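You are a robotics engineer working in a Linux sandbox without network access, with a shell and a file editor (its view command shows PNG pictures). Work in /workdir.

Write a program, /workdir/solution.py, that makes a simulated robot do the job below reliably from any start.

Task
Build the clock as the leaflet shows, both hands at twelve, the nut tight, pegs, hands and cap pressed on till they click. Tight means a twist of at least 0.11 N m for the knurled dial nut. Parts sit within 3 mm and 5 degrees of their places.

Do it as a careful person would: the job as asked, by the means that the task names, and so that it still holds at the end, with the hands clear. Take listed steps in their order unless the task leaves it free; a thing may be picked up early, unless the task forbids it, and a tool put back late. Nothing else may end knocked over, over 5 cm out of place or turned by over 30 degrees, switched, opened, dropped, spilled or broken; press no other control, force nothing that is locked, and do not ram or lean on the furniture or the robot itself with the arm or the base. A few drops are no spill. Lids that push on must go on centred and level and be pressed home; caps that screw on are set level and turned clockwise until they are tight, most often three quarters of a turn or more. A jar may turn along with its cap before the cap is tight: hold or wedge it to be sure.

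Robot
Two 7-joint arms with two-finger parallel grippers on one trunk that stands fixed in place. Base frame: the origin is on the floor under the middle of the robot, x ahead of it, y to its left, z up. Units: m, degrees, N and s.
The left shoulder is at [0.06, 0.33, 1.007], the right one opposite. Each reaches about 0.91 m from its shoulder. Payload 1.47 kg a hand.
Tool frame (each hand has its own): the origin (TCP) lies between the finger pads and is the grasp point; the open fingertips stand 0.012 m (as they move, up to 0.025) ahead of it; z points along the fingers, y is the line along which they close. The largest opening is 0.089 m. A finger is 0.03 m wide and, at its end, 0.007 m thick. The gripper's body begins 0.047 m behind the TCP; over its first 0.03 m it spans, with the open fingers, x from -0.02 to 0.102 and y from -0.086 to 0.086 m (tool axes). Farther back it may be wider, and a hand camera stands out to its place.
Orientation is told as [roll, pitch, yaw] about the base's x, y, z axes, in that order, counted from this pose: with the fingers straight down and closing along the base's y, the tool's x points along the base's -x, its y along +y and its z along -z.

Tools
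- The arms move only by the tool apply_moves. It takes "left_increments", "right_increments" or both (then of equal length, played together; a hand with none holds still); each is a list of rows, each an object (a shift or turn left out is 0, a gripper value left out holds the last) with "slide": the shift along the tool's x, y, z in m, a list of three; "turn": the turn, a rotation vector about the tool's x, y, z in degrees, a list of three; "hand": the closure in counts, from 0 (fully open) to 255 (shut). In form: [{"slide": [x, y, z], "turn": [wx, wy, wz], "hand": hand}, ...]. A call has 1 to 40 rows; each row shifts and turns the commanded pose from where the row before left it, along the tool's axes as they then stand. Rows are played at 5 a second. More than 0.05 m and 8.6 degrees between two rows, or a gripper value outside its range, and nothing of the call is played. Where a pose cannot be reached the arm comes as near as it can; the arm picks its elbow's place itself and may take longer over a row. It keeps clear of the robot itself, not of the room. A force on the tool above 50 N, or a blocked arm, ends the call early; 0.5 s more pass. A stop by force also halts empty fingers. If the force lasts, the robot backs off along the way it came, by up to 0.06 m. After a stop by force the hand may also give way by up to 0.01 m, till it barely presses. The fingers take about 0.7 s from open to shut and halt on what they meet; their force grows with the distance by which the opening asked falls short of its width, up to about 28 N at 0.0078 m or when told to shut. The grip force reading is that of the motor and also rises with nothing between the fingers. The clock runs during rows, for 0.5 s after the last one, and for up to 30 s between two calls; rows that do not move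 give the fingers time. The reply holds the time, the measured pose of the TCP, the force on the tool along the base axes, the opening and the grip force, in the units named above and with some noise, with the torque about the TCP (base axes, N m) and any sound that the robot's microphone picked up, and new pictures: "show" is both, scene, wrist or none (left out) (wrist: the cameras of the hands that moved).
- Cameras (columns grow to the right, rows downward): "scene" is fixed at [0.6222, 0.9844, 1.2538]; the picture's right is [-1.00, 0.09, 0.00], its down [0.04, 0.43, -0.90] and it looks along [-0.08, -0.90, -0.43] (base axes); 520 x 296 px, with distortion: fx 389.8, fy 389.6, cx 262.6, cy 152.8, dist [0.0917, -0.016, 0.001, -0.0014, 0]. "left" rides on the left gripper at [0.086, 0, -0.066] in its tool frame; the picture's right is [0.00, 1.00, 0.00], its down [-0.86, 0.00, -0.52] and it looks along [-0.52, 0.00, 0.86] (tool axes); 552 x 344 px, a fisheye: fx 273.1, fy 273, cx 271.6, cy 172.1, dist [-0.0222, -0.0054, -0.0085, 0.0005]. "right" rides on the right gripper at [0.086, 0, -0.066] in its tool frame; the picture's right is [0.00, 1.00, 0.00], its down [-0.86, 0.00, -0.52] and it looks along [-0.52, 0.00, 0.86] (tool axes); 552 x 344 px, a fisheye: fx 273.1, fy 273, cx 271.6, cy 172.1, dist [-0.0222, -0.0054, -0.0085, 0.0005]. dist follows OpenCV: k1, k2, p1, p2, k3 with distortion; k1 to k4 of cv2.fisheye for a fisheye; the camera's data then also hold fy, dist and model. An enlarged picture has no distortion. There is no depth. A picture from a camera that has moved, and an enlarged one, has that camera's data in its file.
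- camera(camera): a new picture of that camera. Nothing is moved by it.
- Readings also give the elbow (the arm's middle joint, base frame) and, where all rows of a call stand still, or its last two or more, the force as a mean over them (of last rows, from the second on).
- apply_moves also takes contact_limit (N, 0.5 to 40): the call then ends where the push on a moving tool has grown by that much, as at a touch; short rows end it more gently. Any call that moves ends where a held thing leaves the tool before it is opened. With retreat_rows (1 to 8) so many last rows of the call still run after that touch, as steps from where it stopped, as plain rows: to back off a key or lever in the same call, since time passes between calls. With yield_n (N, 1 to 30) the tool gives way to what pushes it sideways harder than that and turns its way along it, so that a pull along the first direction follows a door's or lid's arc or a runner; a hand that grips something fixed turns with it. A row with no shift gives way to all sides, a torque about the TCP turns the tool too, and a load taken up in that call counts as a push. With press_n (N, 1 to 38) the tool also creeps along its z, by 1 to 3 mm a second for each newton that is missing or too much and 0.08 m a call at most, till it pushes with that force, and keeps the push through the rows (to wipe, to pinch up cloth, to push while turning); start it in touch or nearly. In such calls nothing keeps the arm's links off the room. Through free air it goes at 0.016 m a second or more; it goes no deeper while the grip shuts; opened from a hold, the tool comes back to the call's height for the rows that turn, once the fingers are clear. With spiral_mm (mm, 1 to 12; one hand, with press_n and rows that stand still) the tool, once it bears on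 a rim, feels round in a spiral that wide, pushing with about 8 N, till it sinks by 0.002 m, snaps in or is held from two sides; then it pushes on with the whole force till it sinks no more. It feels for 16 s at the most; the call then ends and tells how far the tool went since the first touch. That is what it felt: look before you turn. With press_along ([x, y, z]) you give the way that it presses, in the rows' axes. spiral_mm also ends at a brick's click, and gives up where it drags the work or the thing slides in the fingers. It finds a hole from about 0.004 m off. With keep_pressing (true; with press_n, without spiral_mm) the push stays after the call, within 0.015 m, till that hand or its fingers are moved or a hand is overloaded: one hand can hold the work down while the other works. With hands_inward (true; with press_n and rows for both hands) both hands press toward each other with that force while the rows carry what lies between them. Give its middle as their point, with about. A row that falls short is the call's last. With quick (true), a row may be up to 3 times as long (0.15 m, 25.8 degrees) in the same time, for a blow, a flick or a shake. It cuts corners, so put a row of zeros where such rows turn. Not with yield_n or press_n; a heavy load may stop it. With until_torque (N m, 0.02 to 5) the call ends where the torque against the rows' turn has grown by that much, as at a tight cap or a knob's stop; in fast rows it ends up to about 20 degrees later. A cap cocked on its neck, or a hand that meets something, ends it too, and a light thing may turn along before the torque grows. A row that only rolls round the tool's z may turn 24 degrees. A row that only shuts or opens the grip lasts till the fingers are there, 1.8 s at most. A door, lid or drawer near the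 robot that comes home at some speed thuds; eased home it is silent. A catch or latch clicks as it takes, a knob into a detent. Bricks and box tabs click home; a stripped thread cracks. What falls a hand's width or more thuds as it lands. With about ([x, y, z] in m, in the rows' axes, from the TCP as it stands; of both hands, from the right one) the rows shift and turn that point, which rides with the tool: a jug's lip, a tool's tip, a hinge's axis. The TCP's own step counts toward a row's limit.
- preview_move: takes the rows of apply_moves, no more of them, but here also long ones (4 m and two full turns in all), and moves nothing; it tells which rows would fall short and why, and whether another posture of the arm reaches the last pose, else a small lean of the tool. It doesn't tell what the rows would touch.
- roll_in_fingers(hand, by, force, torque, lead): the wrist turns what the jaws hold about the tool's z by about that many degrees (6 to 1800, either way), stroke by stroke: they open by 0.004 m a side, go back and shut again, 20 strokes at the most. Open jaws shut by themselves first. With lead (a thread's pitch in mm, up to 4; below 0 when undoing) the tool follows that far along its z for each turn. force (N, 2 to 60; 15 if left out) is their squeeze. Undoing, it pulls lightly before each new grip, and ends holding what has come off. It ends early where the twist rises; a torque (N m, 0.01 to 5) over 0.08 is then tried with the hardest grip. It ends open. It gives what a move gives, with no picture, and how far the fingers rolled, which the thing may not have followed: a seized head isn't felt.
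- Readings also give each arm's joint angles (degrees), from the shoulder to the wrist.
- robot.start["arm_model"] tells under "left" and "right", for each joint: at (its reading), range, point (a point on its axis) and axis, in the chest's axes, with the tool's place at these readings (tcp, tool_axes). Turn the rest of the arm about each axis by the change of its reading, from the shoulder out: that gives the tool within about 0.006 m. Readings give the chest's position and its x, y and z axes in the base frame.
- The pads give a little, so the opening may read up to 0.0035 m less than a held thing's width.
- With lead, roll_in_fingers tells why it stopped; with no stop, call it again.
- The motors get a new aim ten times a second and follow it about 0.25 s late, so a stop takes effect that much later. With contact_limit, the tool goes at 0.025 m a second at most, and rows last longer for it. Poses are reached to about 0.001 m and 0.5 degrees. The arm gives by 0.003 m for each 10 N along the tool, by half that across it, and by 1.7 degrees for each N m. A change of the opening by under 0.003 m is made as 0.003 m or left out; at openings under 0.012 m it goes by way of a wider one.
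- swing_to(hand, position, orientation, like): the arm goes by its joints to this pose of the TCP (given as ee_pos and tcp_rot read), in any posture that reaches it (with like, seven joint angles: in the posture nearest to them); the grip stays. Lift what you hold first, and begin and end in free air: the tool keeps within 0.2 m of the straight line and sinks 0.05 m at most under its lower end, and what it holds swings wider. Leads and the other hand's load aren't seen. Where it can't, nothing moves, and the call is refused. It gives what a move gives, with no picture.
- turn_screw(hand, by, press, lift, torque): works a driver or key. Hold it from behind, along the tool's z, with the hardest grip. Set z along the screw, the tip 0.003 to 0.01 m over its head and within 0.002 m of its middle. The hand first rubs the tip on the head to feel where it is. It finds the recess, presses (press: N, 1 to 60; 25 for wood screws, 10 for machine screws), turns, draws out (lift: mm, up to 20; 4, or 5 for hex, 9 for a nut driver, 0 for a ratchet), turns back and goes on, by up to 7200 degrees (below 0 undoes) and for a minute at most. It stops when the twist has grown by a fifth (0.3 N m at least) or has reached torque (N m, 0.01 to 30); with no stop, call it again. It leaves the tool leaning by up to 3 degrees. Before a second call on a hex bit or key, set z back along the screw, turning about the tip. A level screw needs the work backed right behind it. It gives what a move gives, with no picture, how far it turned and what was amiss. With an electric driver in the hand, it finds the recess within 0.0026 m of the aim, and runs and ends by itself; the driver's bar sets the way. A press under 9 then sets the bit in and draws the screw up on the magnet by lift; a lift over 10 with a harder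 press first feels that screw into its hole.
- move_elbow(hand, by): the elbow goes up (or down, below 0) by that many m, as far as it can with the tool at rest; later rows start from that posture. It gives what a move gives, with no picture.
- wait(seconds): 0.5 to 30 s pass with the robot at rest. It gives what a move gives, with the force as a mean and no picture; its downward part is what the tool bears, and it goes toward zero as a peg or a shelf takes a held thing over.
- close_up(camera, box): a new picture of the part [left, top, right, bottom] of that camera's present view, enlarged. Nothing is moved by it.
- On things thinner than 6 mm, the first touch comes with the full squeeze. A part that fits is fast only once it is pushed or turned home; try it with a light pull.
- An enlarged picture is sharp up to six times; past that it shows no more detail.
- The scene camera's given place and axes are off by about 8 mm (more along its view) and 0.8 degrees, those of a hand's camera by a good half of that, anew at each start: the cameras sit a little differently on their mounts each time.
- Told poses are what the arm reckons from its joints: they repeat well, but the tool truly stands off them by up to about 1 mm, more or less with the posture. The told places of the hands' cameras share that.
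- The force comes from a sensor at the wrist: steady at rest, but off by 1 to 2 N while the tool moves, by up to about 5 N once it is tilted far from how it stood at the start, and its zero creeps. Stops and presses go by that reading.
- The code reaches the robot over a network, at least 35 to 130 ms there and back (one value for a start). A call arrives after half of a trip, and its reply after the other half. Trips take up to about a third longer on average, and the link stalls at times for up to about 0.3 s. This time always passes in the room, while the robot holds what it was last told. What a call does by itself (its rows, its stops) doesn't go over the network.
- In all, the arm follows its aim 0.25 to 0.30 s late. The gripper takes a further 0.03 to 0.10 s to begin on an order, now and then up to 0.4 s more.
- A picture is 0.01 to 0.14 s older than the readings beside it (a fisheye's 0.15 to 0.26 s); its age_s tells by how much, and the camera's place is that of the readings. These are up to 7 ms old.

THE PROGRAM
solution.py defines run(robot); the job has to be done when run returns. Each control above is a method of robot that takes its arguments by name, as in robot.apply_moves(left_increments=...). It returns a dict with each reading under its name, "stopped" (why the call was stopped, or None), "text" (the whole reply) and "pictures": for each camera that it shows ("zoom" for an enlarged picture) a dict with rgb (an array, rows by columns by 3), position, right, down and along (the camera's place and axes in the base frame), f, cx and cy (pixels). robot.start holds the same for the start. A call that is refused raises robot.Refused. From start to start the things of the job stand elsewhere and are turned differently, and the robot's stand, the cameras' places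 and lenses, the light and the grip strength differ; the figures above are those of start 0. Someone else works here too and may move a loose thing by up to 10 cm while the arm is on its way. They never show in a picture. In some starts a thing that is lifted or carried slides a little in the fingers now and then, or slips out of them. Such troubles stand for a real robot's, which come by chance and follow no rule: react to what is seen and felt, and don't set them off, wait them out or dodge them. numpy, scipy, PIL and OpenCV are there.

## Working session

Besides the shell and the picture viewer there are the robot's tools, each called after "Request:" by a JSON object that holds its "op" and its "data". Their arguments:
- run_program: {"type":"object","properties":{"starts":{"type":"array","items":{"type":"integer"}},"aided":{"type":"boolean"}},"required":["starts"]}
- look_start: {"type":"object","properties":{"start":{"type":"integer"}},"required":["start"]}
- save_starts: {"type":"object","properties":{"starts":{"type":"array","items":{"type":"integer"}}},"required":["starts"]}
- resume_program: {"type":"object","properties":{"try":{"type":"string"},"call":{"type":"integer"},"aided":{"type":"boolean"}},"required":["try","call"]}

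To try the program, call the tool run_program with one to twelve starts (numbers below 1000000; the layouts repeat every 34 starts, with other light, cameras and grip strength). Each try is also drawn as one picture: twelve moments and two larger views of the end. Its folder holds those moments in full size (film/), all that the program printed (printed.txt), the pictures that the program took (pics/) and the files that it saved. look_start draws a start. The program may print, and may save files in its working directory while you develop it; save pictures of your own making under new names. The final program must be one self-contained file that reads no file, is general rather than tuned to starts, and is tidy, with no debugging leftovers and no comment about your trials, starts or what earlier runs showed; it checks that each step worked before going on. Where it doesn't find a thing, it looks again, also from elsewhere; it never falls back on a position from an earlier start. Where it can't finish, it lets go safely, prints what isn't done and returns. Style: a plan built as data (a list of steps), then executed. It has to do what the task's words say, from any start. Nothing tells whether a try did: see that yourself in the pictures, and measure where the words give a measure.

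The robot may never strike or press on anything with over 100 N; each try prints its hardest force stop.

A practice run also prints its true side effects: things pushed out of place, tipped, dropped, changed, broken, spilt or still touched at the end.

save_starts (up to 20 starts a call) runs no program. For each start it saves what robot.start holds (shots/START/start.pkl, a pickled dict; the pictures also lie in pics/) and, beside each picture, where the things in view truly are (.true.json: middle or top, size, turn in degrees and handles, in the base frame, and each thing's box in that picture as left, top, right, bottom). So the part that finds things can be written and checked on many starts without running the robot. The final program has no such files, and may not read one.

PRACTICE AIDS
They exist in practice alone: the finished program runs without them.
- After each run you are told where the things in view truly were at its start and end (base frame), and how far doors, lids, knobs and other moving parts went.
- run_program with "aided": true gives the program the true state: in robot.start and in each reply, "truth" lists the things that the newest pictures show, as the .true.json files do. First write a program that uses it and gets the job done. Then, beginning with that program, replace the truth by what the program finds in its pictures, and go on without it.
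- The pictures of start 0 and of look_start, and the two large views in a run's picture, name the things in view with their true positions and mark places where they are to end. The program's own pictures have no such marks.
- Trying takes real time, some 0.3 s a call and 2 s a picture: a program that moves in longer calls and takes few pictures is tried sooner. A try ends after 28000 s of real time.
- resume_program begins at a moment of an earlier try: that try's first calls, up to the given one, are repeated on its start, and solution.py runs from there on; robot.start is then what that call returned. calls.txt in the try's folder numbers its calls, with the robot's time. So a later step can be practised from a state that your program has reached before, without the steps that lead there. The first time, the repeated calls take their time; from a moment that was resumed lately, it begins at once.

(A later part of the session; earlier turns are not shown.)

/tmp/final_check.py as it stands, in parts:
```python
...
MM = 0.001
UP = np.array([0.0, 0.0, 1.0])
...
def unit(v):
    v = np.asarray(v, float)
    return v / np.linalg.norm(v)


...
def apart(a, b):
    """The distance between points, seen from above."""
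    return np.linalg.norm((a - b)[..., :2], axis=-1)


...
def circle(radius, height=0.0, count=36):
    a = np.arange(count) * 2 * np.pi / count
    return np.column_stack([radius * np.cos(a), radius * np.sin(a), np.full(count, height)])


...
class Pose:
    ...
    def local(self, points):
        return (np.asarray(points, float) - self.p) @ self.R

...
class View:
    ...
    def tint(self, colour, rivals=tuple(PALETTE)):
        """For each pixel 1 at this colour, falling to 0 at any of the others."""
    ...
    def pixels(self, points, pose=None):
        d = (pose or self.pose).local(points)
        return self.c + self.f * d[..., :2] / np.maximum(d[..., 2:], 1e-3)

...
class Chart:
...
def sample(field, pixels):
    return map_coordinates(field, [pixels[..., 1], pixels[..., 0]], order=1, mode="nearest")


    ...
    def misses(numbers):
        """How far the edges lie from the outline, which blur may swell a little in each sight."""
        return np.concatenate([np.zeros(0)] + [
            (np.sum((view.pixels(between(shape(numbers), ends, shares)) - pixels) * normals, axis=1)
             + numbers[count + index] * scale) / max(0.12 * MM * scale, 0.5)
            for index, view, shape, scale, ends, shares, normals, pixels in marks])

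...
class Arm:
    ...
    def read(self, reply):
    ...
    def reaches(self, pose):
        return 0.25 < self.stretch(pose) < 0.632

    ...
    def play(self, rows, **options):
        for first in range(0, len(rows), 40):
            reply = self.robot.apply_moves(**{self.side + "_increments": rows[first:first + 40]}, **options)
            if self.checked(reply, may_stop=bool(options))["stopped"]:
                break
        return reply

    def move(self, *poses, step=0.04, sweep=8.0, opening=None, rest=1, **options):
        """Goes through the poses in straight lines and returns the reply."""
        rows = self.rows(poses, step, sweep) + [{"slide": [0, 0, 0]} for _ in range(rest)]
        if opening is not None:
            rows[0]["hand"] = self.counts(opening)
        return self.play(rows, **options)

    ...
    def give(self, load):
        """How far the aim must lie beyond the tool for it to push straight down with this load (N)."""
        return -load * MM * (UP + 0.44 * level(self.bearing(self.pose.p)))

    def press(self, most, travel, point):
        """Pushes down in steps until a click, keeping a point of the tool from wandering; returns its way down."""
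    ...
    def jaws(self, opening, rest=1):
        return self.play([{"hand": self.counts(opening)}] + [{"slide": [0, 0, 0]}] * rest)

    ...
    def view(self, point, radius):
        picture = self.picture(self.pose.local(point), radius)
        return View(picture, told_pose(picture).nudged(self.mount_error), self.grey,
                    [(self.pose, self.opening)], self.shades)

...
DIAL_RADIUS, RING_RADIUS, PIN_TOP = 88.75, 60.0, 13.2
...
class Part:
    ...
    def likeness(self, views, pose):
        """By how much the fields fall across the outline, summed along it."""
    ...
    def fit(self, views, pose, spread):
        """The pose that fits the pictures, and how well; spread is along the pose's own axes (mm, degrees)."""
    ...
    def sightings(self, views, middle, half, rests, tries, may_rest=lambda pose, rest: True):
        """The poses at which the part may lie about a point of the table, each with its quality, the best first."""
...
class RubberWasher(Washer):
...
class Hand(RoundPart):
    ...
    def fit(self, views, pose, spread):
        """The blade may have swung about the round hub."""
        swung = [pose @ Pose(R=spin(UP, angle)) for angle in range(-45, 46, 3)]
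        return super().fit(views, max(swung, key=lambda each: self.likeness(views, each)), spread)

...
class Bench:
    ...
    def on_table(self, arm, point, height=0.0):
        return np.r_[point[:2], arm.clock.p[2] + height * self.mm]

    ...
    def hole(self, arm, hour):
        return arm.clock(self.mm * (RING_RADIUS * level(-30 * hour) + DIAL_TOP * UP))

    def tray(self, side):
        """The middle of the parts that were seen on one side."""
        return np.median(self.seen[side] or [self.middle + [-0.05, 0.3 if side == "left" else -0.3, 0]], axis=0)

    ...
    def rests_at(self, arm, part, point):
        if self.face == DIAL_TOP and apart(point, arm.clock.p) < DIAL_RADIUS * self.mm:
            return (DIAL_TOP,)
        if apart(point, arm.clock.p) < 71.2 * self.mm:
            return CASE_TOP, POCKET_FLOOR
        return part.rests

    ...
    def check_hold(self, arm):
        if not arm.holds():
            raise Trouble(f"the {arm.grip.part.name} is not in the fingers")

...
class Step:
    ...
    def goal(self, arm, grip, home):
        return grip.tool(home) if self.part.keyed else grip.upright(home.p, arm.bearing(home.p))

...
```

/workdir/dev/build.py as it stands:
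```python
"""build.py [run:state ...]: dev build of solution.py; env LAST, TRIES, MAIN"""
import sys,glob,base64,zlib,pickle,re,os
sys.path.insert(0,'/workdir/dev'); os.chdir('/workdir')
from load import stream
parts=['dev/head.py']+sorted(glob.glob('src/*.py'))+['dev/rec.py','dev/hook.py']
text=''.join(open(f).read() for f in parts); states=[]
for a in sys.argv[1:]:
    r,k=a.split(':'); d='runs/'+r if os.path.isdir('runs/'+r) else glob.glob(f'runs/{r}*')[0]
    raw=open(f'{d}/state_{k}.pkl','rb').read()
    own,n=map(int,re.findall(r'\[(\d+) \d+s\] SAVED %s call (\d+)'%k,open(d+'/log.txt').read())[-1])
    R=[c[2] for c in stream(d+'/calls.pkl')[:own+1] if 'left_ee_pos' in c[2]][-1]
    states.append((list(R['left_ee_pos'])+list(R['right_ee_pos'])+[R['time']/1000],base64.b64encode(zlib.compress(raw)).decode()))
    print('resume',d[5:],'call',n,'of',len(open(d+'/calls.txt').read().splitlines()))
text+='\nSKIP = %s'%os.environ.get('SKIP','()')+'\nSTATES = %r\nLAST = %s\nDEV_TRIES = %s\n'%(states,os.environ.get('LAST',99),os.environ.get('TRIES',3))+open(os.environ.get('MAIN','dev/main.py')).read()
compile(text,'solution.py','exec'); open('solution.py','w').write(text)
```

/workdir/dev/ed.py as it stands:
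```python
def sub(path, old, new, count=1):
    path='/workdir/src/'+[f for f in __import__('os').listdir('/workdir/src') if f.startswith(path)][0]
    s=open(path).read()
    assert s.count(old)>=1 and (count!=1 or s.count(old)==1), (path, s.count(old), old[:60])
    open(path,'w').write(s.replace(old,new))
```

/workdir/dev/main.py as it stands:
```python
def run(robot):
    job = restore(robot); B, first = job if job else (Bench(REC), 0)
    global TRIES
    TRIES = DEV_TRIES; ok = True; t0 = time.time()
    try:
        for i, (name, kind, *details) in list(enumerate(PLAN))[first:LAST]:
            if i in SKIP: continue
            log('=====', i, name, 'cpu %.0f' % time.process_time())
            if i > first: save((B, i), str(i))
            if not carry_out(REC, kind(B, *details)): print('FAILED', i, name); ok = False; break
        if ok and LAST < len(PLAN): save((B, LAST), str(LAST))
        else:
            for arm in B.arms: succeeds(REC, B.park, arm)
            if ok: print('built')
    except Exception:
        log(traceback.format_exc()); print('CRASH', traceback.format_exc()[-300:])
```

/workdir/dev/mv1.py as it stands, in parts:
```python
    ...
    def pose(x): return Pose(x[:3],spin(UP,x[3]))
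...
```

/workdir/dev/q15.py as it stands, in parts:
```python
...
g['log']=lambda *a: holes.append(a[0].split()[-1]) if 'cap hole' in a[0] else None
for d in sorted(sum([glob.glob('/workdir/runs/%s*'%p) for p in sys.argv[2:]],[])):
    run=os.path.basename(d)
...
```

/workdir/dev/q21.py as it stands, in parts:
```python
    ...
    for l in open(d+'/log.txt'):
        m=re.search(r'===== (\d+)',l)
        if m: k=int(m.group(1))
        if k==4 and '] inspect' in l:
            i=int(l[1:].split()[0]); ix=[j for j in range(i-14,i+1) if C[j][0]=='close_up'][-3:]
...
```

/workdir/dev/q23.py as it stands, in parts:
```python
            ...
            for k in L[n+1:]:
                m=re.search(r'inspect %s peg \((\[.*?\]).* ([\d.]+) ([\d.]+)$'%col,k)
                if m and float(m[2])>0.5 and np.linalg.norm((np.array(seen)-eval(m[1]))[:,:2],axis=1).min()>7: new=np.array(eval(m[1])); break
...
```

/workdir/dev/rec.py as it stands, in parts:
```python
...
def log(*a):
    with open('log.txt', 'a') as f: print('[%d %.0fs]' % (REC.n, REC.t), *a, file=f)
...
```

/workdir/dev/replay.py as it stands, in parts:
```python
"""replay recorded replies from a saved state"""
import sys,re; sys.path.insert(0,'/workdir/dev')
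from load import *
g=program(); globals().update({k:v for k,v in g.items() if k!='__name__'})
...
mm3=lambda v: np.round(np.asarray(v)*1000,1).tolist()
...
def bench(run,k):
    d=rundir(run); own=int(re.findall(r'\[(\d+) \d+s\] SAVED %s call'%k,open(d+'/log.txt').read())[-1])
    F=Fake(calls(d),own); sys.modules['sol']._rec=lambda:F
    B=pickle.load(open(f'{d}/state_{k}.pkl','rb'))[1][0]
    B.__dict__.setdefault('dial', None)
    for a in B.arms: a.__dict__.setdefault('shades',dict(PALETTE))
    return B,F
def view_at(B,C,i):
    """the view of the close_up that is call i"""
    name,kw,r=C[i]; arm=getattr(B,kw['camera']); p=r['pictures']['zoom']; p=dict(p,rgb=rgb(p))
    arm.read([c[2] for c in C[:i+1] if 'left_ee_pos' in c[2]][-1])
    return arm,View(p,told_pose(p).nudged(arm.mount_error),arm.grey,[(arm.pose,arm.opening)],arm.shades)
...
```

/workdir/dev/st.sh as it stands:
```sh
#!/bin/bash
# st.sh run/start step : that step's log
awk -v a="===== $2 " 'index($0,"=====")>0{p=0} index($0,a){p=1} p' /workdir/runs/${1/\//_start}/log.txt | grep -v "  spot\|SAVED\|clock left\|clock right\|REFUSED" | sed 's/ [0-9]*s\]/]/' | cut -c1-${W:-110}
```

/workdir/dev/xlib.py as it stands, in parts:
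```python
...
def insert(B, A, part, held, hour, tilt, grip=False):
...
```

Request:
{"op": "run_program", "data": {"starts": [146]}}

```text
start 146: the program crashed; ended at 0 s after 0 calls; force stops 0; side effects: none; picture: runs/062_start146/film.png
truly, at the start (base frame, m): clock case middle [0.746, -0.105, 0.756], turned -89.0 degrees; clock movement middle [0.618, 0.176, 0.772], turned -82.0 degrees; printed clock dial middle [0.745, 0.272, 0.781], turned -82.0 degrees; rubber washer middle [0.595, 0.26, 0.755], turned -82.0 degrees; brass washer middle [0.585, 0.332, 0.755], turned -82.0 degrees; teal hour peg middle [0.605, -0.337, 0.752], turned -8.0 degrees; teal hour peg middle [0.61, -0.378, 0.751], turned 22.0 degrees; orange hour peg middle [0.663, -0.331, 0.751], turned -51.0 degrees; teal hour peg middle [0.685, -0.247, 0.758], turned -88.0 degrees; teal hour peg middle [0.61, -0.256, 0.751], turned -29.0 degrees; orange hour peg middle [0.727, -0.226, 0.751], turned 35.0 degrees; teal hour peg middle [0.663, -0.274, 0.751], turned 29.0 degrees; teal hour peg middle [0.655, -0.422, 0.751], turned -81.0 degrees; orange hour peg middle [0.729, -0.385, 0.751], turned -22.0 degrees; teal hour peg middle [0.71, -0.296, 0.751], turned -85.0 degrees; teal hour peg middle [0.756, -0.322, 0.751], turned -81.0 degrees
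truly, at the end (base frame, m): clock case middle [0.746, -0.105, 0.756], turned -89.0 degrees; clock movement middle [0.618, 0.176, 0.772], turned -82.0 degrees; printed clock dial middle [0.745, 0.272, 0.781], turned -82.0 degrees; rubber washer middle [0.595, 0.26, 0.755], turned -82.0 degrees; brass washer middle [0.585, 0.332, 0.755], turned -82.0 degrees; teal hour peg middle [0.605, -0.337, 0.752], turned -8.0 degrees; teal hour peg middle [0.61, -0.378, 0.751], turned 22.0 degrees; orange hour peg middle [0.663, -0.331, 0.751], turned -51.0 degrees; teal hour peg middle [0.685, -0.247, 0.758], turned -88.0 degrees; teal hour peg middle [0.61, -0.256, 0.751], turned -29.0 degrees; orange hour peg middle [0.727, -0.226, 0.751], turned 35.0 degrees; teal hour peg middle [0.663, -0.274, 0.751], turned 29.0 degrees; teal hour peg middle [0.655, -0.422, 0.751], turned -81.0 degrees; orange hour peg middle [0.729, -0.385, 0.751], turned -22.0 degrees; teal hour peg middle [0.71, -0.296, 0.751], turned -85.0 degrees; teal hour peg middle [0.756, -0.322, 0.751], turned -81.0 degrees
Traceback (most recent call last):
  File "solution.py", line 2538, in run
    B = Bench(REC)
              ^^^
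NameError: name 'REC' is not defined
```

```bash
cd /workdir && sed -i 's/^    B = Bench(REC)/    restore(robot); B = Bench(REC)/' dev/x20.py && MAIN=dev/x20.py python dev/build.py
```

```text
(no output)
```

Request:
{"op": "run_program", "data": {"starts": [146]}}

```text
start 146: the program ran to its end; ended at 83 s after 50 calls; force stops 0; side effects: none; picture: runs/063_start146/film.png
truly, at the start (base frame, m): clock case middle [0.746, -0.105, 0.756], turned -89.0 degrees; clock movement middle [0.618, 0.176, 0.772], turned -82.0 degrees; printed clock dial middle [0.745, 0.272, 0.781], turned -82.0 degrees; rubber washer middle [0.595, 0.26, 0.755], turned -82.0 degrees; brass washer middle [0.585, 0.332, 0.755], turned -82.0 degrees; teal hour peg middle [0.605, -0.337, 0.752], turned -8.0 degrees; teal hour peg middle [0.61, -0.378, 0.751], turned 22.0 degrees; orange hour peg middle [0.663, -0.331, 0.751], turned -51.0 degrees; teal hour peg middle [0.685, -0.247, 0.758], turned -88.0 degrees; teal hour peg middle [0.61, -0.256, 0.751], turned -29.0 degrees; orange hour peg middle [0.727, -0.226, 0.751], turned 35.0 degrees; teal hour peg middle [0.663, -0.274, 0.751], turned 29.0 degrees; teal hour peg middle [0.655, -0.422, 0.751], turned -81.0 degrees; orange hour peg middle [0.729, -0.385, 0.751], turned -22.0 degrees; teal hour peg middle [0.71, -0.296, 0.751], turned -85.0 degrees; teal hour peg middle [0.756, -0.322, 0.751], turned -81.0 degrees
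truly, at the end (base frame, m): clock case middle [0.746, -0.105, 0.756], turned -89.0 degrees; clock movement middle [0.618, 0.176, 0.772], turned -82.0 degrees; printed clock dial middle [0.745, 0.272, 0.781], turned -82.0 degrees; rubber washer middle [0.595, 0.26, 0.755], turned -82.0 degrees; brass washer middle [0.585, 0.332, 0.755], turned -82.0 degrees; teal hour peg middle [0.605, -0.337, 0.752], turned -8.0 degrees; teal hour peg middle [0.61, -0.378, 0.751], turned 22.0 degrees; orange hour peg middle [0.663, -0.331, 0.751], turned -51.0 degrees; teal hour peg middle [0.685, -0.247, 0.758], turned -88.0 degrees; teal hour peg middle [0.61, -0.256, 0.751], turned -29.0 degrees; orange hour peg middle [0.727, -0.226, 0.751], turned 35.0 degrees; teal hour peg middle [0.663, -0.274, 0.751], turned 29.0 degrees; teal hour peg middle [0.655, -0.422, 0.751], turned -81.0 degrees; orange hour peg middle [0.729, -0.385, 0.751], turned -22.0 degrees; teal hour peg middle [0.71, -0.296, 0.751], turned -85.0 degrees; teal hour peg middle [0.756, -0.322, 0.751], turned -81.0 degrees
steps then n 19 [-6.8, -2.0, -24.0] [ 2.5  0.1 19.3] [1.3, 0.2, -1.4]
  30 [-1.   0.1  1.8] [1.3, 0.2, -0.5] stopped in row 20 (right hand): the arm was blocked; the commanded pose is now the measured one far: 1
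stopped in row 20 (right hand): the arm was blocked; the commanded pose is now the measured one
   after [-1.5  0.   2.7] [1.6, 0.2, -0.4]
  34 [-3.  -0.2  4.6] [3.4, 0.2, -1.2] stopped in row 20 (right hand): the arm was blocked; the commanded pose is now the measured one stopped in row 20 (right hand): the arm was blocked; the commanded pose is now the measured one
   after [-1.8 -0.2  2.8] [3.6, 0.2, -1.1]
   up [-0.2  0.3 -0.7] [4.0, -0.1, 57.1]
n 19 [0.0, 0.0, 0.0] [0. 0. 0.] [0.0, 0.0, 0.0]
  30 [-1.7 -0.1  3.2] [2.4, -0.1, -0.8] stopped in row 20 (right hand): the arm was blocked; the commanded pose is now the measured one stopped in row 20 (right hand): the arm was blocked; the commanded pose is now the measured one
   after [-1.7 -0.6  2.9] [2.8, 0.1, -0.1]
  34 [-2.3 -0.2  4.6] [5.6, 0.2, -1.1] stopped in row 20 (right hand): the arm was blocked; the commanded pose is now the measured one stopped in row 20 (right hand): the arm was blocked; the commanded pose is now the measured one
   after [-1.5 -0.5  2.8] [5.6, 0.1, -0.7]
   up [-0.3  0.1 -0.2] [4.7, -0.1, 57.8]
```

```bash
cd /workdir && python - <<'E'
import sys; sys.path.insert(0,'dev')
from ed import sub
sub('a','''            if self.clicked or load[2] > most or -moved[2] > travel or np.linalg.norm(moved[:2]) > 3 * MM:
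                break
''','''            if (self.clicked or load[2] > most or -moved[2] > travel or np.linalg.norm(moved[:2]) > 3 * MM
                    or np.linalg.norm(pushed - moved) > 0.03):
                break
''')
sub('a','''    @staticmethod
    def counts(opening):''','''    def bear_down(self, load):
        """One firm push from a touch; a far-stretched arm gives so much that the call ends as blocked."""
        with suppress(Trouble):
            self.move(self.pose, rest=16, press_n=load, press_along=(unit(self.give(load)) @ self.pose.R).tolist())

    @staticmethod
    def counts(opening):''')
sub('a','''        return self.play([{"hand": self.counts(opening)}] + [{"slide": [0, 0, 0]}] * rest)
''','''        with suppress(Trouble):                        # rubber that buckles in the grip is reported as lost
            self.play([{"hand": self.counts(opening)}] + [{"slide": [0, 0, 0]}] * rest)
''')
sub('e','''        height -= arm.press(38, height + 3 * MM, goal.local(top))
''','''        height -= arm.press(38, height + 3 * MM, goal.local(top))
        if not arm.clicked and height > -MM:
            arm.bear_down(35)
            log('bore down', arm.clicked, mm3(arm.pose.p - goal.p), arm.force)
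''')
sub('e','''            if not arm.grip and arm.squeeze > 5:
''','''            if not arm.grip and arm.squeeze > 5 and arm.opening > 0.5 * MM:
''')
sub('e','''        for middles in ([near, *spots[:4]], spots[4:], spots[:8] + [-0.05, 0.08, 0]):
''','''        far = spots[spots[:, 0] > self.middle[0]][:4] + [0.11, 0, 0]
        for middles in ([near, *spots[:4]], spots[4:], [*far, *spots[:8] + [-0.05, 0.08, 0]]):
''')
sub('e','''        """Carries a part to a free place; one that lies on a wrong face is tipped there, or turned between the hands."""''',
'''        """Carries a part to a free place; one on a wrong face is tipped there, or turned between the hands."""''')
sub('d','''(27, 2), (45, 0))''','''(27, 2), (45, 0), (58, -1.5))''')
sub('c','''                   if may_rest(guess, rest)]
''','''                   if has_floor(guess, rest) and self.may_rest(views[-1], guess, rest)]
''')
sub('c','''tries, may_rest=lambda pose, rest: True):''','''tries, has_floor=lambda pose, rest: True):''')
sub('c','''    def convinces(self, views, pose):
        """Whether what was fitted is this part''','''    def may_rest(self, view, pose, rest):
        """Whether its look agrees with its lying at this height."""
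        return True

    def convinces(self, views, pose):
        """Whether what was fitted is this part''')
sub('c','''class RubberWasher(Washer):
    name, radius, height, contrast, soft = "rubber washer", 12.0, 1.8, 0.12, True

    def field(self, view):
        return -view.light
''','''class RubberWasher(Washer):
    """Its outline merges with its shadow, so its height is told by whether the pin shows in its hole."""

    name, radius, height, contrast, soft = "rubber washer", 12.0, 1.8, 0.12, True

    def field(self, view):
        return -view.light

    def may_rest(self, view, pose, rest):
        pin = np.median(sample(view.tint("wood", ("grey",)), view.pixels(pose(self.mm * circle(1.5, 4)))))
        log('  pin %.2f' % pin)
        return rest > PIN_TOP or (rest == PIN_TOP) == (pin > 0.4)

    def fit_at_rest(self, views, pose):
        return self.fit(views, pose, (3, 3, 0, 0, 0, 0))
''')
E
grep -n "jaws(" src/*.py | grep return
cat > dev/q24.py <<'E'
"""replays the rubber inspections"""
import sys,time; sys.path.insert(0,'/workdir/dev')
from replay import *
pins=[]
g['log']=lambda *a: pins.append(a[0].split()[-1]) if 'pin' in a[0] else None
for d in sorted(sum([glob.glob('/workdir/runs/%s*'%p) for p in sys.argv[1:]],[])):
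    run=os.path.basename(d)
    if not os.path.exists(d+'/state_4.pkl'): continue
    B,F=bench(run,4); C=F.C; k=None; part=RubberWasher(B.mm); n=0; out=[]
    for l in open(d+'/log.txt'):
        m=re.search(r'===== (\d+)',l)
        if m: k=int(m.group(1))
        if k==4 and '] inspect' in l and n<int(os.environ.get("N",3)):
            n+=1; i=int(l[1:].split()[0]); ix=[j for j in range(i-14,i+1) if C[j][0]=='close_up'][-3:]
            av=[view_at(B,C,j) for j in ix]; arm=av[0][0]; views=[v for _,v in av]
            spot=np.array(eval(re.search(r'\((\[.*?\])',l).group(1)))/1000; pins.clear()
            S=part.sightings(views,B.on_table(arm,spot),0.025,B.rests_at(arm,part,spot),4)[:1]
            for p,q in S:
                pins.clear(); part.may_rest(views[-1],p,0)
                out.append('%.0f %s > %.0f %.2f %.0f pin %s d %.1f'%((spot[2]-arm.clock.p[2])/B.mm,' '.join(l.split()[-2:]),(p.p[2]-arm.clock.p[2])/B.mm,q,part.likeness(views,p),pins[0],apart(p.p,spot)*1000))
            if not S: out.append(' '.join(l.split()[-2:])+' > none')
    print(run.replace('start',''),' | '.join(out))
E
N=2 python dev/q24.py 053 060 061
```

```text
src/e_bench.py:108:                    return arm.jaws(0.03)
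053_74 13 0.85 25.2 > 13 0.85 24 pin 0.86 d 0.0
053_75 13 0.91 12.8 > 13 0.91 13 pin 0.95 d 0.0
053_76 13 0.87 22.4 > 13 0.89 21 pin 1.00 d 0.0
053_77 13 0.92 15.1 > 13 0.90 14 pin 0.83 d 0.0
053_78 12 0.88 13.2 > 13 0.82 12 pin 0.98 d 0.0
053_79 13 0.9 18.9 > 13 0.88 19 pin 0.79 d 0.0
053_80 13 0.92 23.4 > 13 0.91 23 pin 0.95 d 0.0
053_81 13 0.89 16.3 > 13 0.90 16 pin 0.82 d 0.0
053_82 12 0.87 17.9 > 13 0.83 16 pin 0.99 d 0.1
053_83 13 0.86 21.0 > 13 0.86 20 pin 0.95 d 0.0
053_84 13 0.89 11.8 > 13 0.88 11 pin 1.00 d 0.1
053_85 13 0.9 13.9 > 13 0.88 12 pin 1.00 d 0.1
060_136 6 0.64 16.1 > 13 0.77 8 pin 1.00 d 0.1 | 4 1.0 21.2 > 6 0.72 20 pin 0.00 d 0.1
060_137 11 0.76 15.0 > 13 0.85 12 pin 0.91 d 0.2 | 5 1.0 25.4 > 6 0.79 25 pin 0.00 d 0.2
060_138 7 0.67 18.5 > 13 0.65 11 pin 0.97 d 0.1 | 4 0.98 24.5 > 6 0.57 21 pin 0.00 d 0.3
060_139 13 0.81 14.5 > 13 0.87 13 pin 0.84 d 0.0 | 5 1.0 22.7 > 6 0.85 22 pin 0.00 d 0.1
060_140 13 0.91 18.3 > 13 0.91 18 pin 0.95 d 0.0 | 5 1.0 30.3 > 6 0.76 29 pin 0.00 d 0.0
060_141 12 0.84 15.0 > 13 0.81 13 pin 0.95 d 0.1 | 5 1.0 23.1 > 6 0.81 22 pin 0.00 d 0.0
060_142 13 0.92 20.7 > 13 0.91 19 pin 0.94 d 0.1 | 5 0.96 29.9 > 6 0.82 29 pin 0.00 d 0.1
060_143 14 0.93 19.4 > 13 0.93 20 pin 0.87 d 0.0 | 5 1.0 30.4 > 6 0.93 30 pin 0.00 d 0.0
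060_144 12 0.88 9.2 > 13 0.73 8 pin 1.00 d 0.1 | 4 1.0 21.5 > 6 0.63 19 pin 0.00 d 0.1
060_145 13 0.91 12.9 > 13 0.88 12 pin 0.88 d 0.0 | 4 1.0 23.3 > 6 0.67 22 pin 0.00 d 0.2
061_146 11 0.89 13.6 > 13 0.50 10 pin 0.98 d 0.1
061_147 13 0.89 13.7 > 13 0.86 13 pin 1.00 d 0.0
061_148 13 0.9 12.2 > 13 0.89 11 pin 0.84 d 0.0
061_149 12 0.95 13.4 > 13 0.77 12 pin 1.00 d 0.1
061_150 12 0.82 24.0 > 13 0.83 22 pin 0.79 d 0.0
061_151 13 0.84 15.5 > 13 0.85 15 pin 0.91 d 0.0 | 5 1.0 28.2 > 6 0.93 28 pin 0.00 d 0.1
061_152 13 0.89 16.2 > 13 0.89 16 pin 0.79 d 0.0
061_153 13 0.91 18.6 > 13 0.90 19 pin 0.96 d 0.0
061_154 6 0.61 17.0 > 13 0.84 10 pin 0.80 d 0.2 | 14 0.09 7.7 > 0 0.05 1 pin 0.09 d 1.5
061_155 13 0.9 15.1 > 13 0.87 16 pin 0.83 d 0.0
061_170 13 0.81 15.3 > 13 0.89 14 pin 0.87 d 0.1
061_171 7 0.67 19.8 > 13 0.82 11 pin 0.96 d 0.3
```

```bash
cd /workdir && python - <<'E'
import sys; sys.path.insert(0,'dev')
from ed import sub
sub('c','''

    def fit_at_rest(self, views, pose):
        return self.fit(views, pose, (3, 3, 0, 0, 0, 0))
''','''
''')
sub('c','''    name, radius, height, contrast, soft = "rubber washer", 12.0, 1.8, 0.12, True
''','''    name, radius, height, soft = "rubber washer", 12.0, 1.8, True
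    contrast, plain = 0.12, 15.0
''')
sub('e','''                    return arm.jaws(0.03)
''','''                    arm.jaws(0.03)
                    return
''')
sub('e','''PIN_TOP).p[2]) < 3.5 * MM''','''PIN_TOP).p[2]) < 4.2 * self.mm''')
E
N=2 python dev/q24.py 060_start13 061_start146 061_start154 061_start171
python - <<'E'
import re,glob
for f in sorted(glob.glob('/workdir/runs/0[456][0-9]_*/log.txt')):
    if f.split('/')[3][:3] not in ('043','044','046','053','061'): continue
    t=open(f).read(); m=re.search(r'calibrated left \(\[.*?, .*?, (.*?)\].*\) (.*)',t)
    b=re.search(r'inspect brass washer \(\[.*?, .*?, (.*?)\].*tilt (.*)',t); r=re.search(r'inspect rubber washer \(\[.*?, .*?, (.*?)\].*tilt (.*)',t)
    if m and b: print(f.split('/')[3].replace('start',''),'%.1f %.1f'%tuple((float(x[1])-float(m[1]))/float(m[2])/1000 for x in (b,r)),b[2],end=' | ')
E
```

```text
060_136 6 0.64 16.1 > 12 0.80 11 pin 1.00 d 0.1 | 4 1.0 21.2 > 5 1.00 21 pin 0.00 d 0.0
060_137 11 0.76 15.0 > 12 0.85 13 pin 0.91 d 0.2 | 5 1.0 25.4 > 5 1.00 25 pin 0.00 d 0.0
060_138 7 0.67 18.5 > 11 0.80 15 pin 0.97 d 0.1 | 4 0.98 24.5 > 4 0.98 25 pin 0.00 d 0.0
060_139 13 0.81 14.5 > 13 0.86 13 pin 0.84 d 0.0 | 5 1.0 22.7 > 5 1.00 23 pin 0.00 d 0.0
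061_146 11 0.89 13.6 > 11 0.89 14 pin 0.98 d 0.0
061_154 6 0.61 17.0 > 13 0.83 12 pin 0.80 d 0.2 | 14 0.09 7.7 > 11 0.09 3 pin 0.09 d 1.8
061_171 7 0.67 19.8 > 12 0.81 14 pin 0.95 d 0.3
043_12 14.0 13.9 1 1.0 31.2 | 043_17 13.3 13.7 0 1.0 33.9 | 043_8 12.6 13.0 1 1.0 35.7 | 044_13 13.7 13.4 0 1.0 39.1 | 044_3 12.8 12.9 0 1.0 31.6 | 044_6 12.8 12.5 0 1.0 38.4 | 046_34 13.5 13.0 1 0.84 33.3 | 046_35 12.7 6.5 0 1.0 34.0 | 046_36 12.1 10.7 1 1.0 47.2 | 046_38 12.9 12.9 0 1.0 30.3 | 046_39 13.4 13.4 1 1.0 38.1 | 046_44 13.1 12.4 0 1.0 31.5 | 046_45 12.9 12.8 1 0.94 32.4 | 046_48 12.4 12.1 1 0.98 39.2 | 046_50 11.9 11.8 1 1.0 37.7 | 046_53 14.6 12.7 1 0.91 28.9 | 053_74 13.5 12.8 1 1.0 36.1 | 053_75 13.1 13.2 0 1.0 28.1 | 053_76 13.2 12.7 1 1.0 33.6 | 053_77 13.5 12.9 0 1.0 34.2 | 053_78 12.8 12.4 1 1.0 34.2 | 053_79 13.2 13.3 0 0.99 30.6 | 053_80 12.7 12.8 1 1.0 27.4 | 053_81 13.2 13.0 0 1.0 34.4 | 053_82 13.4 12.4 1 1.0 33.3 | 053_83 13.2 12.9 1 1.0 30.0 | 053_84 13.0 12.9 0 1.0 42.3 | 053_85 12.6 12.6 1 0.99 31.8 | 061_147 13.2 12.9 1 0.98 40.8 | 061_148 13.0 12.7 1 1.0 32.7 | 061_149 12.3 12.1 0 1.0 36.7 | 061_150 13.8 12.0 1 0.76 26.7 | 061_151 13.1 12.8 1 1.0 30.7 | 061_152 13.3 13.1 1 1.0 42.4 | 061_155 13.3 13.4 0 1.0 31.1 | 061_170 13.2 12.8 1 1.0 34.4 | 
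```

```bash
cd /workdir && python - <<'E'
import sys; sys.path.insert(0,'dev')
from ed import sub
sub('e','off_floor > 2.5','off_floor > 3.2')
E
for s in 148 149 155; do echo "=== $s"; grep -v "spot\|SAVED\|clock \|twelve\|REFUSED\|cap hole" runs/061_start$s/log.txt | grep -B3 "TROUBLE" | grep -v "^--" | sed 's/ [0-9]*s\]/]/' | cut -c1-110; done | grep -v "movement"; dev/st.sh 061/151 22 | grep "inspect\|relocate\|laid\|TROUBLE\|picked"
```

```text
=== 148
[68] dial ([716.0, 281.2, 772.0], [-0.1, -0.1, 2.0]) 38.37962002588359
[89] close [-0.1, 0.6, 0.0] 0.0 w 53.2 cost 0.02 ([-11.9, 0.0, 32.4], [-174.8, -0.0, -42.8])
[420] close [-0.1, 0.0, 0.0] 0.97 w 12.1 cost 0.00 ([-14.1, 0.0, 27.6], [-107.7, 118.1, -26.4])
[423] picked [0.2, 0.1, 0.3] w 12.5 [-0.1 -0.5  0.8] 27.4
[424] weight [ 0.1 -0.6  0.3]
[425] TROUBLE the orange peg is not in the fingers
[842] close [0.1, 0.1, 0.0] 0.73 w 19.6 cost 0.84 ([-8.4, -0.5, 20.2], [-100.3, 41.5, 101.2])
[845] picked [0.1, 0.8, 0.4] w 14.0 [ 0.4 -0.8  1.2] 28.3
[846] weight [0.4 0.7 2.2]
[849] TROUBLE the fingers hold more than the teal peg
[1204] close [0.0, -0.3, 0.0] 1.0 w 19.9 cost 0.00 ([-12.4, 0.0, 23.2], [170.2, 4.3, 54.4])
[1209] picked [-0.5, 0.2, 0.7] w 20.9 [-0.3  0.   0.5] 28.0
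[1210] weight [-0.1 -0.2  0.2]
[1212] TROUBLE stopped in row 4 (left hand): the held thing left the tool; the commanded pose is now the measu
=== 149
[339] close [0.2, -0.5, 0.0] 0.89 w 20.1 cost 1.43 ([-9.2, 0.5, 23.2], [109.1, 35.8, -88.4])
[344] picked [0.1, -0.1, 0.6] w 14.9 [0.2 0.1 0.7] 27.5
[345] weight [0.  0.1 0.1]
[346] TROUBLE the orange peg is not in the fingers
=== 155
[139] picked [-0.5, 0.2, -1.0] w 22.4 [ 0.3 -0.9 -0.2] 1.3
[140] weight [ 0.5 -0.2  0.2]
[145] shaft [0.2, 0.0, 0.0] 0.65
[151] TROUBLE stopped in row 22 (left hand): the held thing left the tool; the commanded pose is now the measu
[1266] close [0.3, 0.0, 0.0] 0.92 w 19.2 cost 1.40 ([-17.8, 0.0, 28.7], [-131.5, 71.5, -52.4])
[1271] picked [-0.4, -0.5, 0.3] w 19.6 [-1.   0.  -0.3] 28.3
[1272] weight [-0.3 -0.2  0. ]
[1274] TROUBLE stopped in row 2 (right hand): the held thing left the tool; the commanded pose is now the meas
[1284] sits ([0.1, -0.2, 0.1], [0.0, 0.0, 0.0]) 1.0 4.5
[1294] face -0.9
[1296] TROUBLE the nut is not in the fingers
[2225] inspect cap ([737.2, -363.0, 739.9], [-76.6, -64.4, -76.4]) tilt 90 0.58 25.2
[2225] relocate tips gap 166.2
[2235] picked [1.1, -0.5, 0.2] w 11.9 [ 0.7 -0.9  2.1] 28.3
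[2243] laid [709.3, -322.0, 740.9] worth 9.2 [0.1, 0.2, -2.1]
[2257] inspect cap ([703.5, -320.2, 741.9], [125.2, -1.2, 128.1]) tilt 89 0.89 28.0
[2257] relocate tips gap 16.0
[2268] picked [0.1, -0.1, 0.0] w 11.9 [ 0.3 -0.2  1.9] 28.1
[2276] laid [709.3, -362.0, 740.8] worth 8.8 [0.9, -0.1, -2.3]
[2290] inspect cap ([706.8, -362.2, 744.9], [179.5, -1.4, 1.3]) tilt 179 0.97 23.3
[2290] relocate tips gap 15.2
[2301] picked [0.2, 0.1, -0.5] w 11.9 [ 0.6 -0.3  1.8] 27.5
[2310] laid [704.3, -317.0, 745.7] worth 9.2 [0.4, -0.1, 15.0]
[2325] inspect cap ([719.4, -318.4, 744.8], [179.8, -1.2, 1.0]) tilt 179 0.94 25.6
[2325] relocate tips gap 27.7
[2336] picked [-1.0, -0.4, 0.2] w 11.9 [ 0.7 -0.5  1.5] 27.7
[2345] laid [709.3, -357.0, 745.7] worth 8.9 [1.0, 0.4, 14.8]
[2360] inspect cap ([722.2, -358.2, 745.0], [178.7, -1.8, 1.7]) tilt 178 0.98 25.9
[2360] relocate tips gap 30.9
[2370] picked [0.4, -0.8, 0.0] w 11.9 [ 0.8 -0.4  2.1] 27.6
[2379] laid [709.3, -317.0, 745.6] worth 9.2 [0.1, 1.1, 14.4]
[2381] TROUBLE the cap does not come to lie so that it can be taken
[2401] inspect cap ([725.5, -318.0, 744.7], [179.3, 1.3, 1.6]) tilt 179 0.99 26.2
[2401] relocate tips gap 32.3
[2410] picked [-0.4, 0.6, 0.3] w 11.9 [ 0.8 -0.5  1.8] 27.4
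[2419] laid [704.3, -352.0, 745.7] worth 9.0 [0.7, 0.6, 14.9]
[2434] inspect cap ([709.8, -352.7, 745.1], [179.1, -0.3, 0.7]) tilt 179 0.99 24.2
[2434] relocate tips gap 18.8
[2445] picked [0.5, 0.2, 0.7] w 11.6 [ 0.6 -0.5  2.1] 28.3
[2454] laid [709.3, -312.0, 745.7] worth 9.2 [0.0, 0.0, 13.7]
[2469] inspect cap ([720.1, -309.8, 745.0], [179.9, 1.6, 1.8]) tilt 179 0.98 24.7
[2469] relocate tips gap 27.4
[2478] picked [0.3, -0.1, -0.5] w 11.6 [ 0.6 -0.7  1.8] 27.8
[2487] laid [704.3, -347.0, 745.6] worth 9.2 [0.1, -0.9, 13.9]
[2502] inspect cap ([700.1, -347.6, 741.9], [126.0, -4.6, 124.4]) tilt 91 0.88 27.9
[2502] relocate tips gap 13.3
[2512] picked [0.2, 0.0, -0.1] w 11.9 [ 0.7 -0.5  2. ] 27.9
[2520] laid [709.3, -307.0, 741.0] worth 9.1 [0.9, -0.6, -2.7]
[2534] inspect cap ([710.3, -307.4, 735.7], [0.6, 1.0, 0.6]) tilt 1 0.96 25.1
[2542] picked [-0.4, 0.2, 0.2] w 11.9 [ 0.5 -0.1  2.2] 28.5
```

```bash
cd /workdir && python - <<'E'
import sys; sys.path.insert(0,'dev')
from ed import sub
sub('e','''        self.check_hold(arm)
        self.misses.pop()
''','''        self.check_hold(arm)
        self.misses.pop()
        if isinstance(part, Peg):
            self.leave_edge(arm)

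    def leave_edge(self, arm):
        """Brings what was picked up near the table's front edge over the middle of the tray."""
        clear = arm.pose + 0.035 * UP
        inward = (self.tray(arm.side) - clear.p) * [1, 1, 0]
        if inward[0] > 0.05 and arm.reaches(clear + inward):
            log('inward', mm3(inward))
            arm.move(clear, clear + inward, step=0.025, rest=0)
''')
E
TRIES=4 LAST=7 python dev/build.py 061_start146:6
```

```text
resume 061_start146 call 222 of 1601
```

Request:
{"op": "resume_program", "data": {"try": "061_start146", "call": 222}}

```text
start 146: the program ran to its end; ended at 363 s after 52 calls; force stops 0; side effects: none; picture: runs/064_start146/film.png
truly, at the start (base frame, m): clock case middle [0.746, -0.105, 0.756], turned -89.0 degrees; clock movement middle [0.618, 0.176, 0.772], turned -82.0 degrees; printed clock dial middle [0.745, 0.272, 0.781], turned -82.0 degrees; rubber washer middle [0.595, 0.26, 0.755], turned -82.0 degrees; brass washer middle [0.585, 0.332, 0.755], turned -82.0 degrees; teal hour peg middle [0.605, -0.337, 0.752], turned -8.0 degrees; teal hour peg middle [0.61, -0.378, 0.751], turned 22.0 degrees; orange hour peg middle [0.663, -0.331, 0.751], turned -51.0 degrees; teal hour peg middle [0.685, -0.247, 0.758], turned -88.0 degrees; teal hour peg middle [0.61, -0.256, 0.751], turned -29.0 degrees; orange hour peg middle [0.727, -0.226, 0.751], turned 35.0 degrees; teal hour peg middle [0.663, -0.274, 0.751], turned 29.0 degrees; teal hour peg middle [0.655, -0.422, 0.751], turned -81.0 degrees; orange hour peg middle [0.729, -0.385, 0.751], turned -22.0 degrees; teal hour peg middle [0.71, -0.296, 0.751], turned -85.0 degrees; teal hour peg middle [0.756, -0.322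, 0.751], turned -81.0 degrees
truly, at the end (base frame, m): clock case middle [0.746, -0.105, 0.756], turned -89.0 degrees; clock movement middle [0.733, -0.105, 0.773], turned -89.0 degrees; printed clock dial middle [0.728, -0.105, 0.765], turned -89.0 degrees; rubber washer middle [0.727, -0.105, 0.762], turned -118.0 degrees; brass washer middle [0.585, 0.332, 0.755], turned -82.0 degrees; teal hour peg middle [0.605, -0.337, 0.752], turned -5.0 degrees; teal hour peg middle [0.61, -0.378, 0.751], turned 22.0 degrees; orange hour peg middle [0.663, -0.331, 0.751], turned -51.0 degrees; teal hour peg middle [0.685, -0.247, 0.758], turned -88.0 degrees; teal hour peg middle [0.61, -0.255, 0.751], turned -29.0 degrees; orange hour peg middle [0.727, -0.226, 0.751], turned 35.0 degrees; teal hour peg middle [0.663, -0.274, 0.751], turned 29.0 degrees; teal hour peg middle [0.655, -0.422, 0.751], turned -81.0 degrees; orange hour peg middle [0.729, -0.385, 0.751], turned -22.0 degrees; teal hour peg middle [0.71, -0.296, 0.751], turned -85.0 degrees; teal hour peg middle [0.756, -0.322, 0.751], turned -81.0 degrees
```

```bash
cd /workdir && cat dev/main.py; head -5 runs/064_start146/log.txt | cut -c1-150; tail -5 runs/064_start146/log.txt | cut -c1-200; cat runs/064_start146/printed.txt
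```

```text
def run(robot):
    job = restore(robot); B, first = job if job else (Bench(REC), 0)
    global TRIES
    TRIES = DEV_TRIES; ok = True; t0 = time.time()
    try:
        for i, (name, kind, *details) in list(enumerate(PLAN))[first:LAST]:
            if i in SKIP: continue
            log('=====', i, name, 'cpu %.0f' % time.process_time())
            if i > first: save((B, i), str(i))
            if not carry_out(REC, kind(B, *details)): print('FAILED', i, name); ok = False; break
        if ok and LAST < len(PLAN): save((B, LAST), str(LAST))
        else:
            for arm in B.arms: succeeds(REC, B.park, arm)
            if ok: print('built')
    except Exception:
        log(traceback.format_exc()); print('CRASH', traceback.format_exc()[-300:])
[0 300s] ===== 6 press an orange peg in at 12 cpu 1
[3 303s]   spot orange peg [728.7, -383.5, 751.2] 0.98 44.8
[3 303s]   spot orange peg [726.0, -223.9, 751.2] 0.97 43.7
[3 303s]   spot orange peg [663.9, -329.3, 751.2] 1.0 39.1
[3 303s]   spot orange peg [633.3, -296.4, 759.5] 1.0 22.3
[37 345s] feel [0.0, 0.0, 0.0] [-0.1, -0.5, 8.5] through 10.5
[44 354s] press 0:-0 3:0.2 4:1.3 6:3.5 7:4 9:4.9 11:5.3 12:8.3 [-0.4, -0.3, -8.3] True
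[51 362s] clock right [-0.5, -0.4, 0.0] 0.66
[52 362s] sits ([0.2, -0.5, 0.7], [0.0, 0.0, 0.3]) 0.88 26.6
[52 362s] SAVED 7 call 274
```

```bash
cd /workdir && (echo "_press = Arm.press
Arm.press = lambda s, most, travel, point: _press(s, min(most, 8.5), travel, point)"; cat dev/main.py) > /tmp/m.py; MAIN=/tmp/m.py TRIES=4 LAST=9 python dev/build.py 061_start146:6
```

```text
resume 061_start146 call 222 of 1601
```

Request:
{"op": "resume_program", "data": {"try": "061_start146", "call": 222}}

```text
start 146: the program ran to its end; ended at 1197 s after 685 calls; force stops 0; side effects: none; picture: runs/065_start146/film.png
truly, at the start (base frame, m): clock case middle [0.746, -0.105, 0.756], turned -89.0 degrees; clock movement middle [0.618, 0.176, 0.772], turned -82.0 degrees; printed clock dial middle [0.745, 0.272, 0.781], turned -82.0 degrees; rubber washer middle [0.595, 0.26, 0.755], turned -82.0 degrees; brass washer middle [0.585, 0.332, 0.755], turned -82.0 degrees; teal hour peg middle [0.605, -0.337, 0.752], turned -8.0 degrees; teal hour peg middle [0.61, -0.378, 0.751], turned 22.0 degrees; orange hour peg middle [0.663, -0.331, 0.751], turned -51.0 degrees; teal hour peg middle [0.685, -0.247, 0.758], turned -88.0 degrees; teal hour peg middle [0.61, -0.256, 0.751], turned -29.0 degrees; orange hour peg middle [0.727, -0.226, 0.751], turned 35.0 degrees; teal hour peg middle [0.663, -0.274, 0.751], turned 29.0 degrees; teal hour peg middle [0.655, -0.422, 0.751], turned -81.0 degrees; orange hour peg middle [0.729, -0.385, 0.751], turned -22.0 degrees; teal hour peg middle [0.71, -0.296, 0.751], turned -85.0 degrees; teal hour peg middle [0.756, -0.322, 0.751], turned -81.0 degrees
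truly, at the end (base frame, m): clock case middle [0.743, -0.105, 0.756], turned -91.0 degrees; clock movement middle [0.731, -0.104, 0.773], turned -91.0 degrees; printed clock dial middle [0.725, -0.105, 0.765], turned -91.0 degrees; brass washer middle [0.585, 0.332, 0.755], turned -82.0 degrees; teal hour peg middle [0.606, -0.337, 0.752], turned 14.0 degrees; teal hour peg middle [0.611, -0.378, 0.751], turned 22.0 degrees; orange hour peg middle [0.645, 0.216, 0.756], turned 91.0 degrees; teal hour peg middle [0.686, -0.247, 0.758], turned -88.0 degrees; teal hour peg middle [0.611, -0.256, 0.751], turned -29.0 degrees; orange hour peg middle [0.723, -0.166, 0.766], turned -25.0 degrees; teal hour peg middle [0.664, -0.274, 0.751], turned 29.0 degrees; teal hour peg middle [0.656, -0.422, 0.751], turned -81.0 degrees; orange hour peg middle [0.664, -0.105, 0.773], turned 93.0 degrees; teal hour peg middle [0.711, -0.296, 0.751], turned -85.0 degrees; teal hour peg middle [0.757, -0.322, 0.751], turned -81.0 degrees; orange hour peg middle [0.786, -0.106, 0.767], turned -85.0 degrees
  trouble: the orange peg has not clicked
  trouble: the orange peg has not clicked
  trouble: the orange peg has not clicked
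  trouble: the part does not sit in its place
  trouble: the part does not sit in its place
  trouble: the part does not sit in its place
  trouble: the hole at 6 is not where it was
  trouble: the hole at 6 is not where it was
  trouble: the hole at 6 is not where it was
FAILED 8 press an orange peg in at 6
```

```bash
cd /workdir && grep "=====\|press\|bore\|fingertips\|sits\|inward\|TROUBLE\|clock" runs/065_start146/log.txt | cut -c1-150
```

```text
[0 300s] ===== 6 press an orange peg in at 12 cpu 0
[41 349s] press 0:-0 2:0.8 3:2.3 4:4.8 7:5.8 8:6.2 11:7.2 [-0.4, -0.3, -7.2] False
[48 357s] clock right [0.3, -0.4, 0.0] 0.45
[49 357s] sits ([-0.5, 0.2, 4.9], [-0.0, -0.0, -0.1]) 0.85 26.6
[53 365s] fingertips tilt 16 height 3.5
[57 370s] press 0:-0 2:-0.3 5:-0.2 8:0.3 10:0.3 [-0.6, -0.1, -0.3] False
[59 376s] bore down False [-4.0, -2.7, 2.8] [-1.6  0.6  2.3]
[60 378s] TROUBLE the orange peg has not clicked
[68 386s] clock right [-0.9, -0.1, 0.0] 0.32
[69 386s] sits ([0.8, -0.5, 1.5], [0.0, -0.0, -0.1]) 0.88 22.1
[73 394s] fingertips tilt 16 height 2.5
[77 400s] press 0:-0 2:-0.2 5:-0.1 8:0.5 10:0.6 [-0.9, -0.2, -0.6] False
[79 406s] bore down False [-4.2, -1.8, 2.2] [-0.2  0.8  1.5]
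[80 407s] TROUBLE the orange peg has not clicked
[88 416s] clock right [-0.3, -0.1, 0.0] 0.3
[89 416s] sits ([-0.9, -0.6, 8.4], [0.0, -0.0, -0.3]) 0.56 27.3
[93 424s] fingertips tilt 16 height 1.8
[97 430s] press 0:-0 2:0 6:0.1 8:0.3 11:0.8 [-0.9, -0.1, -0.8] False
[99 435s] bore down False [-3.4, -1.8, 1.2] [0. 1. 2.]
[100 437s] TROUBLE the orange peg has not clicked
[108 445s] clock right [-0.4, 0.0, 0.0] 0.29
[109 445s] sits ([-0.2, -0.6, 3.9], [-0.0, -0.0, -0.4]) 0.56 29.2
[115 456s] fingertips tilt 16 height 0.8
[118 460s] press 0:-0 3:-0.1 5:0 8:0.4 [-1.3, -0.3, -0.4] True
[124 467s] clock right [0.0, 0.1, 0.0] 0.28
[125 467s] sits ([-1.3, -0.5, 7.4], [0.0, -0.0, -0.3]) 0.56 29.2
[125 467s] ===== 7 press an orange peg in at 3 cpu 4
[214 585s] press 0:-0 3:-0 4:0.5 7:1.3 8:1.6 11:2.2 [-0.4, -0.2, -2.2] False
[221 594s] clock left [0.3, 0.0, 0.0] -0.06
[222 594s] sits ([-1.7, -1.5, 9.5], [0.0, -0.0, -0.1]) 0.09 -1.1
[222 594s] TROUBLE the part does not sit in its place
[228 600s] clock left [-0.3, 0.2, 0.0] -0.02
[229 600s] sits ([-1.6, -1.5, 9.5], [0.0, -0.0, -0.2]) 0.1 -1.0
[330 737s] press 0:-0 2:0.1 5:0.9 6:1.2 8:1.6 10:2.3 [-0.3, 0.1, -2.3] False
[337 747s] clock left [0.1, -0.5, 0.0] -0.16
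[338 747s] sits ([-1.4, -0.6, 13.7], [0.0, -0.0, -0.3]) 0.12 -1.0
[338 747s] TROUBLE the part does not sit in its place
[344 753s] clock left [-0.2, 0.2, 0.0] -0.16
[345 753s] sits ([-1.5, -0.6, 13.7], [0.0, -0.0, -0.2]) 0.12 -1.3
[454 899s] press 0:-0 2:-0.1 4:0.4 6:1.3 7:3.6 8:4 11:4.5 [-1.0, 0.5, -4.5] False
[461 909s] clock left [-0.9, 0.5, 0.0] -1.17
[462 909s] sits ([-0.5, 0.7, 8.9], [-0.0, 0.0, -0.3]) 0.65 24.9
[468 920s] fingertips tilt 10 height 4.9
[472 926s] press 0:-0 3:0.2 6:0.5 8:0.6 11:0.9 [-0.9, -0.1, -0.9] False
[474 931s] bore down True [-3.5, -3.0, 0.3] [-1.5  1.7  2.7]
[479 936s] clock right [-0.5, 0.3, 0.0] -1.27
[480 936s] sits ([-0.3, 0.8, 9.1], [-0.0, 0.0, -0.1]) 0.68 27.7
[480 936s] ===== 8 press an orange peg in at 6 cpu 19
[504 966s] inward [68.4, -114.2, 0.0]
[539 1016s] press 0:-0 3:0.5 5:1 7:1.8 9:2.3 [-0.2, 0.3, -2.3] False
[546 1024s] clock left [0.1, -0.1, 0.0] -1.43
[547 1024s] sits ([1.8, -2.9, -3.8], [-0.0, 0.0, -0.2]) 0.22 11.4
[547 1024s] TROUBLE the part does not sit in its place
[553 1030s] clock left [-0.3, -0.2, 0.0] -1.47
[554 1030s] sits ([2.4, -2.9, 0.8], [-0.0, 0.0, 0.5]) 0.23 10.4
[640 1151s] TROUBLE the hole at 6 is not where it was
[648 1159s] clock left [0.3, 0.1, 0.0] -1.38
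[649 1159s] sits ([0.8, -3.7, -1.5], [-0.0, 0.0, 0.4]) 0.85 26.2
[652 1163s] TROUBLE the hole at 6 is not where it was
[660 1171s] clock left [0.3, -0.1, 0.0] -1.13
[661 1171s] sits ([1.6, -3.1, 2.8], [-0.0, 0.0, 0.3]) 0.85 26.7
[664 1174s] TROUBLE the hole at 6 is not where it was
```

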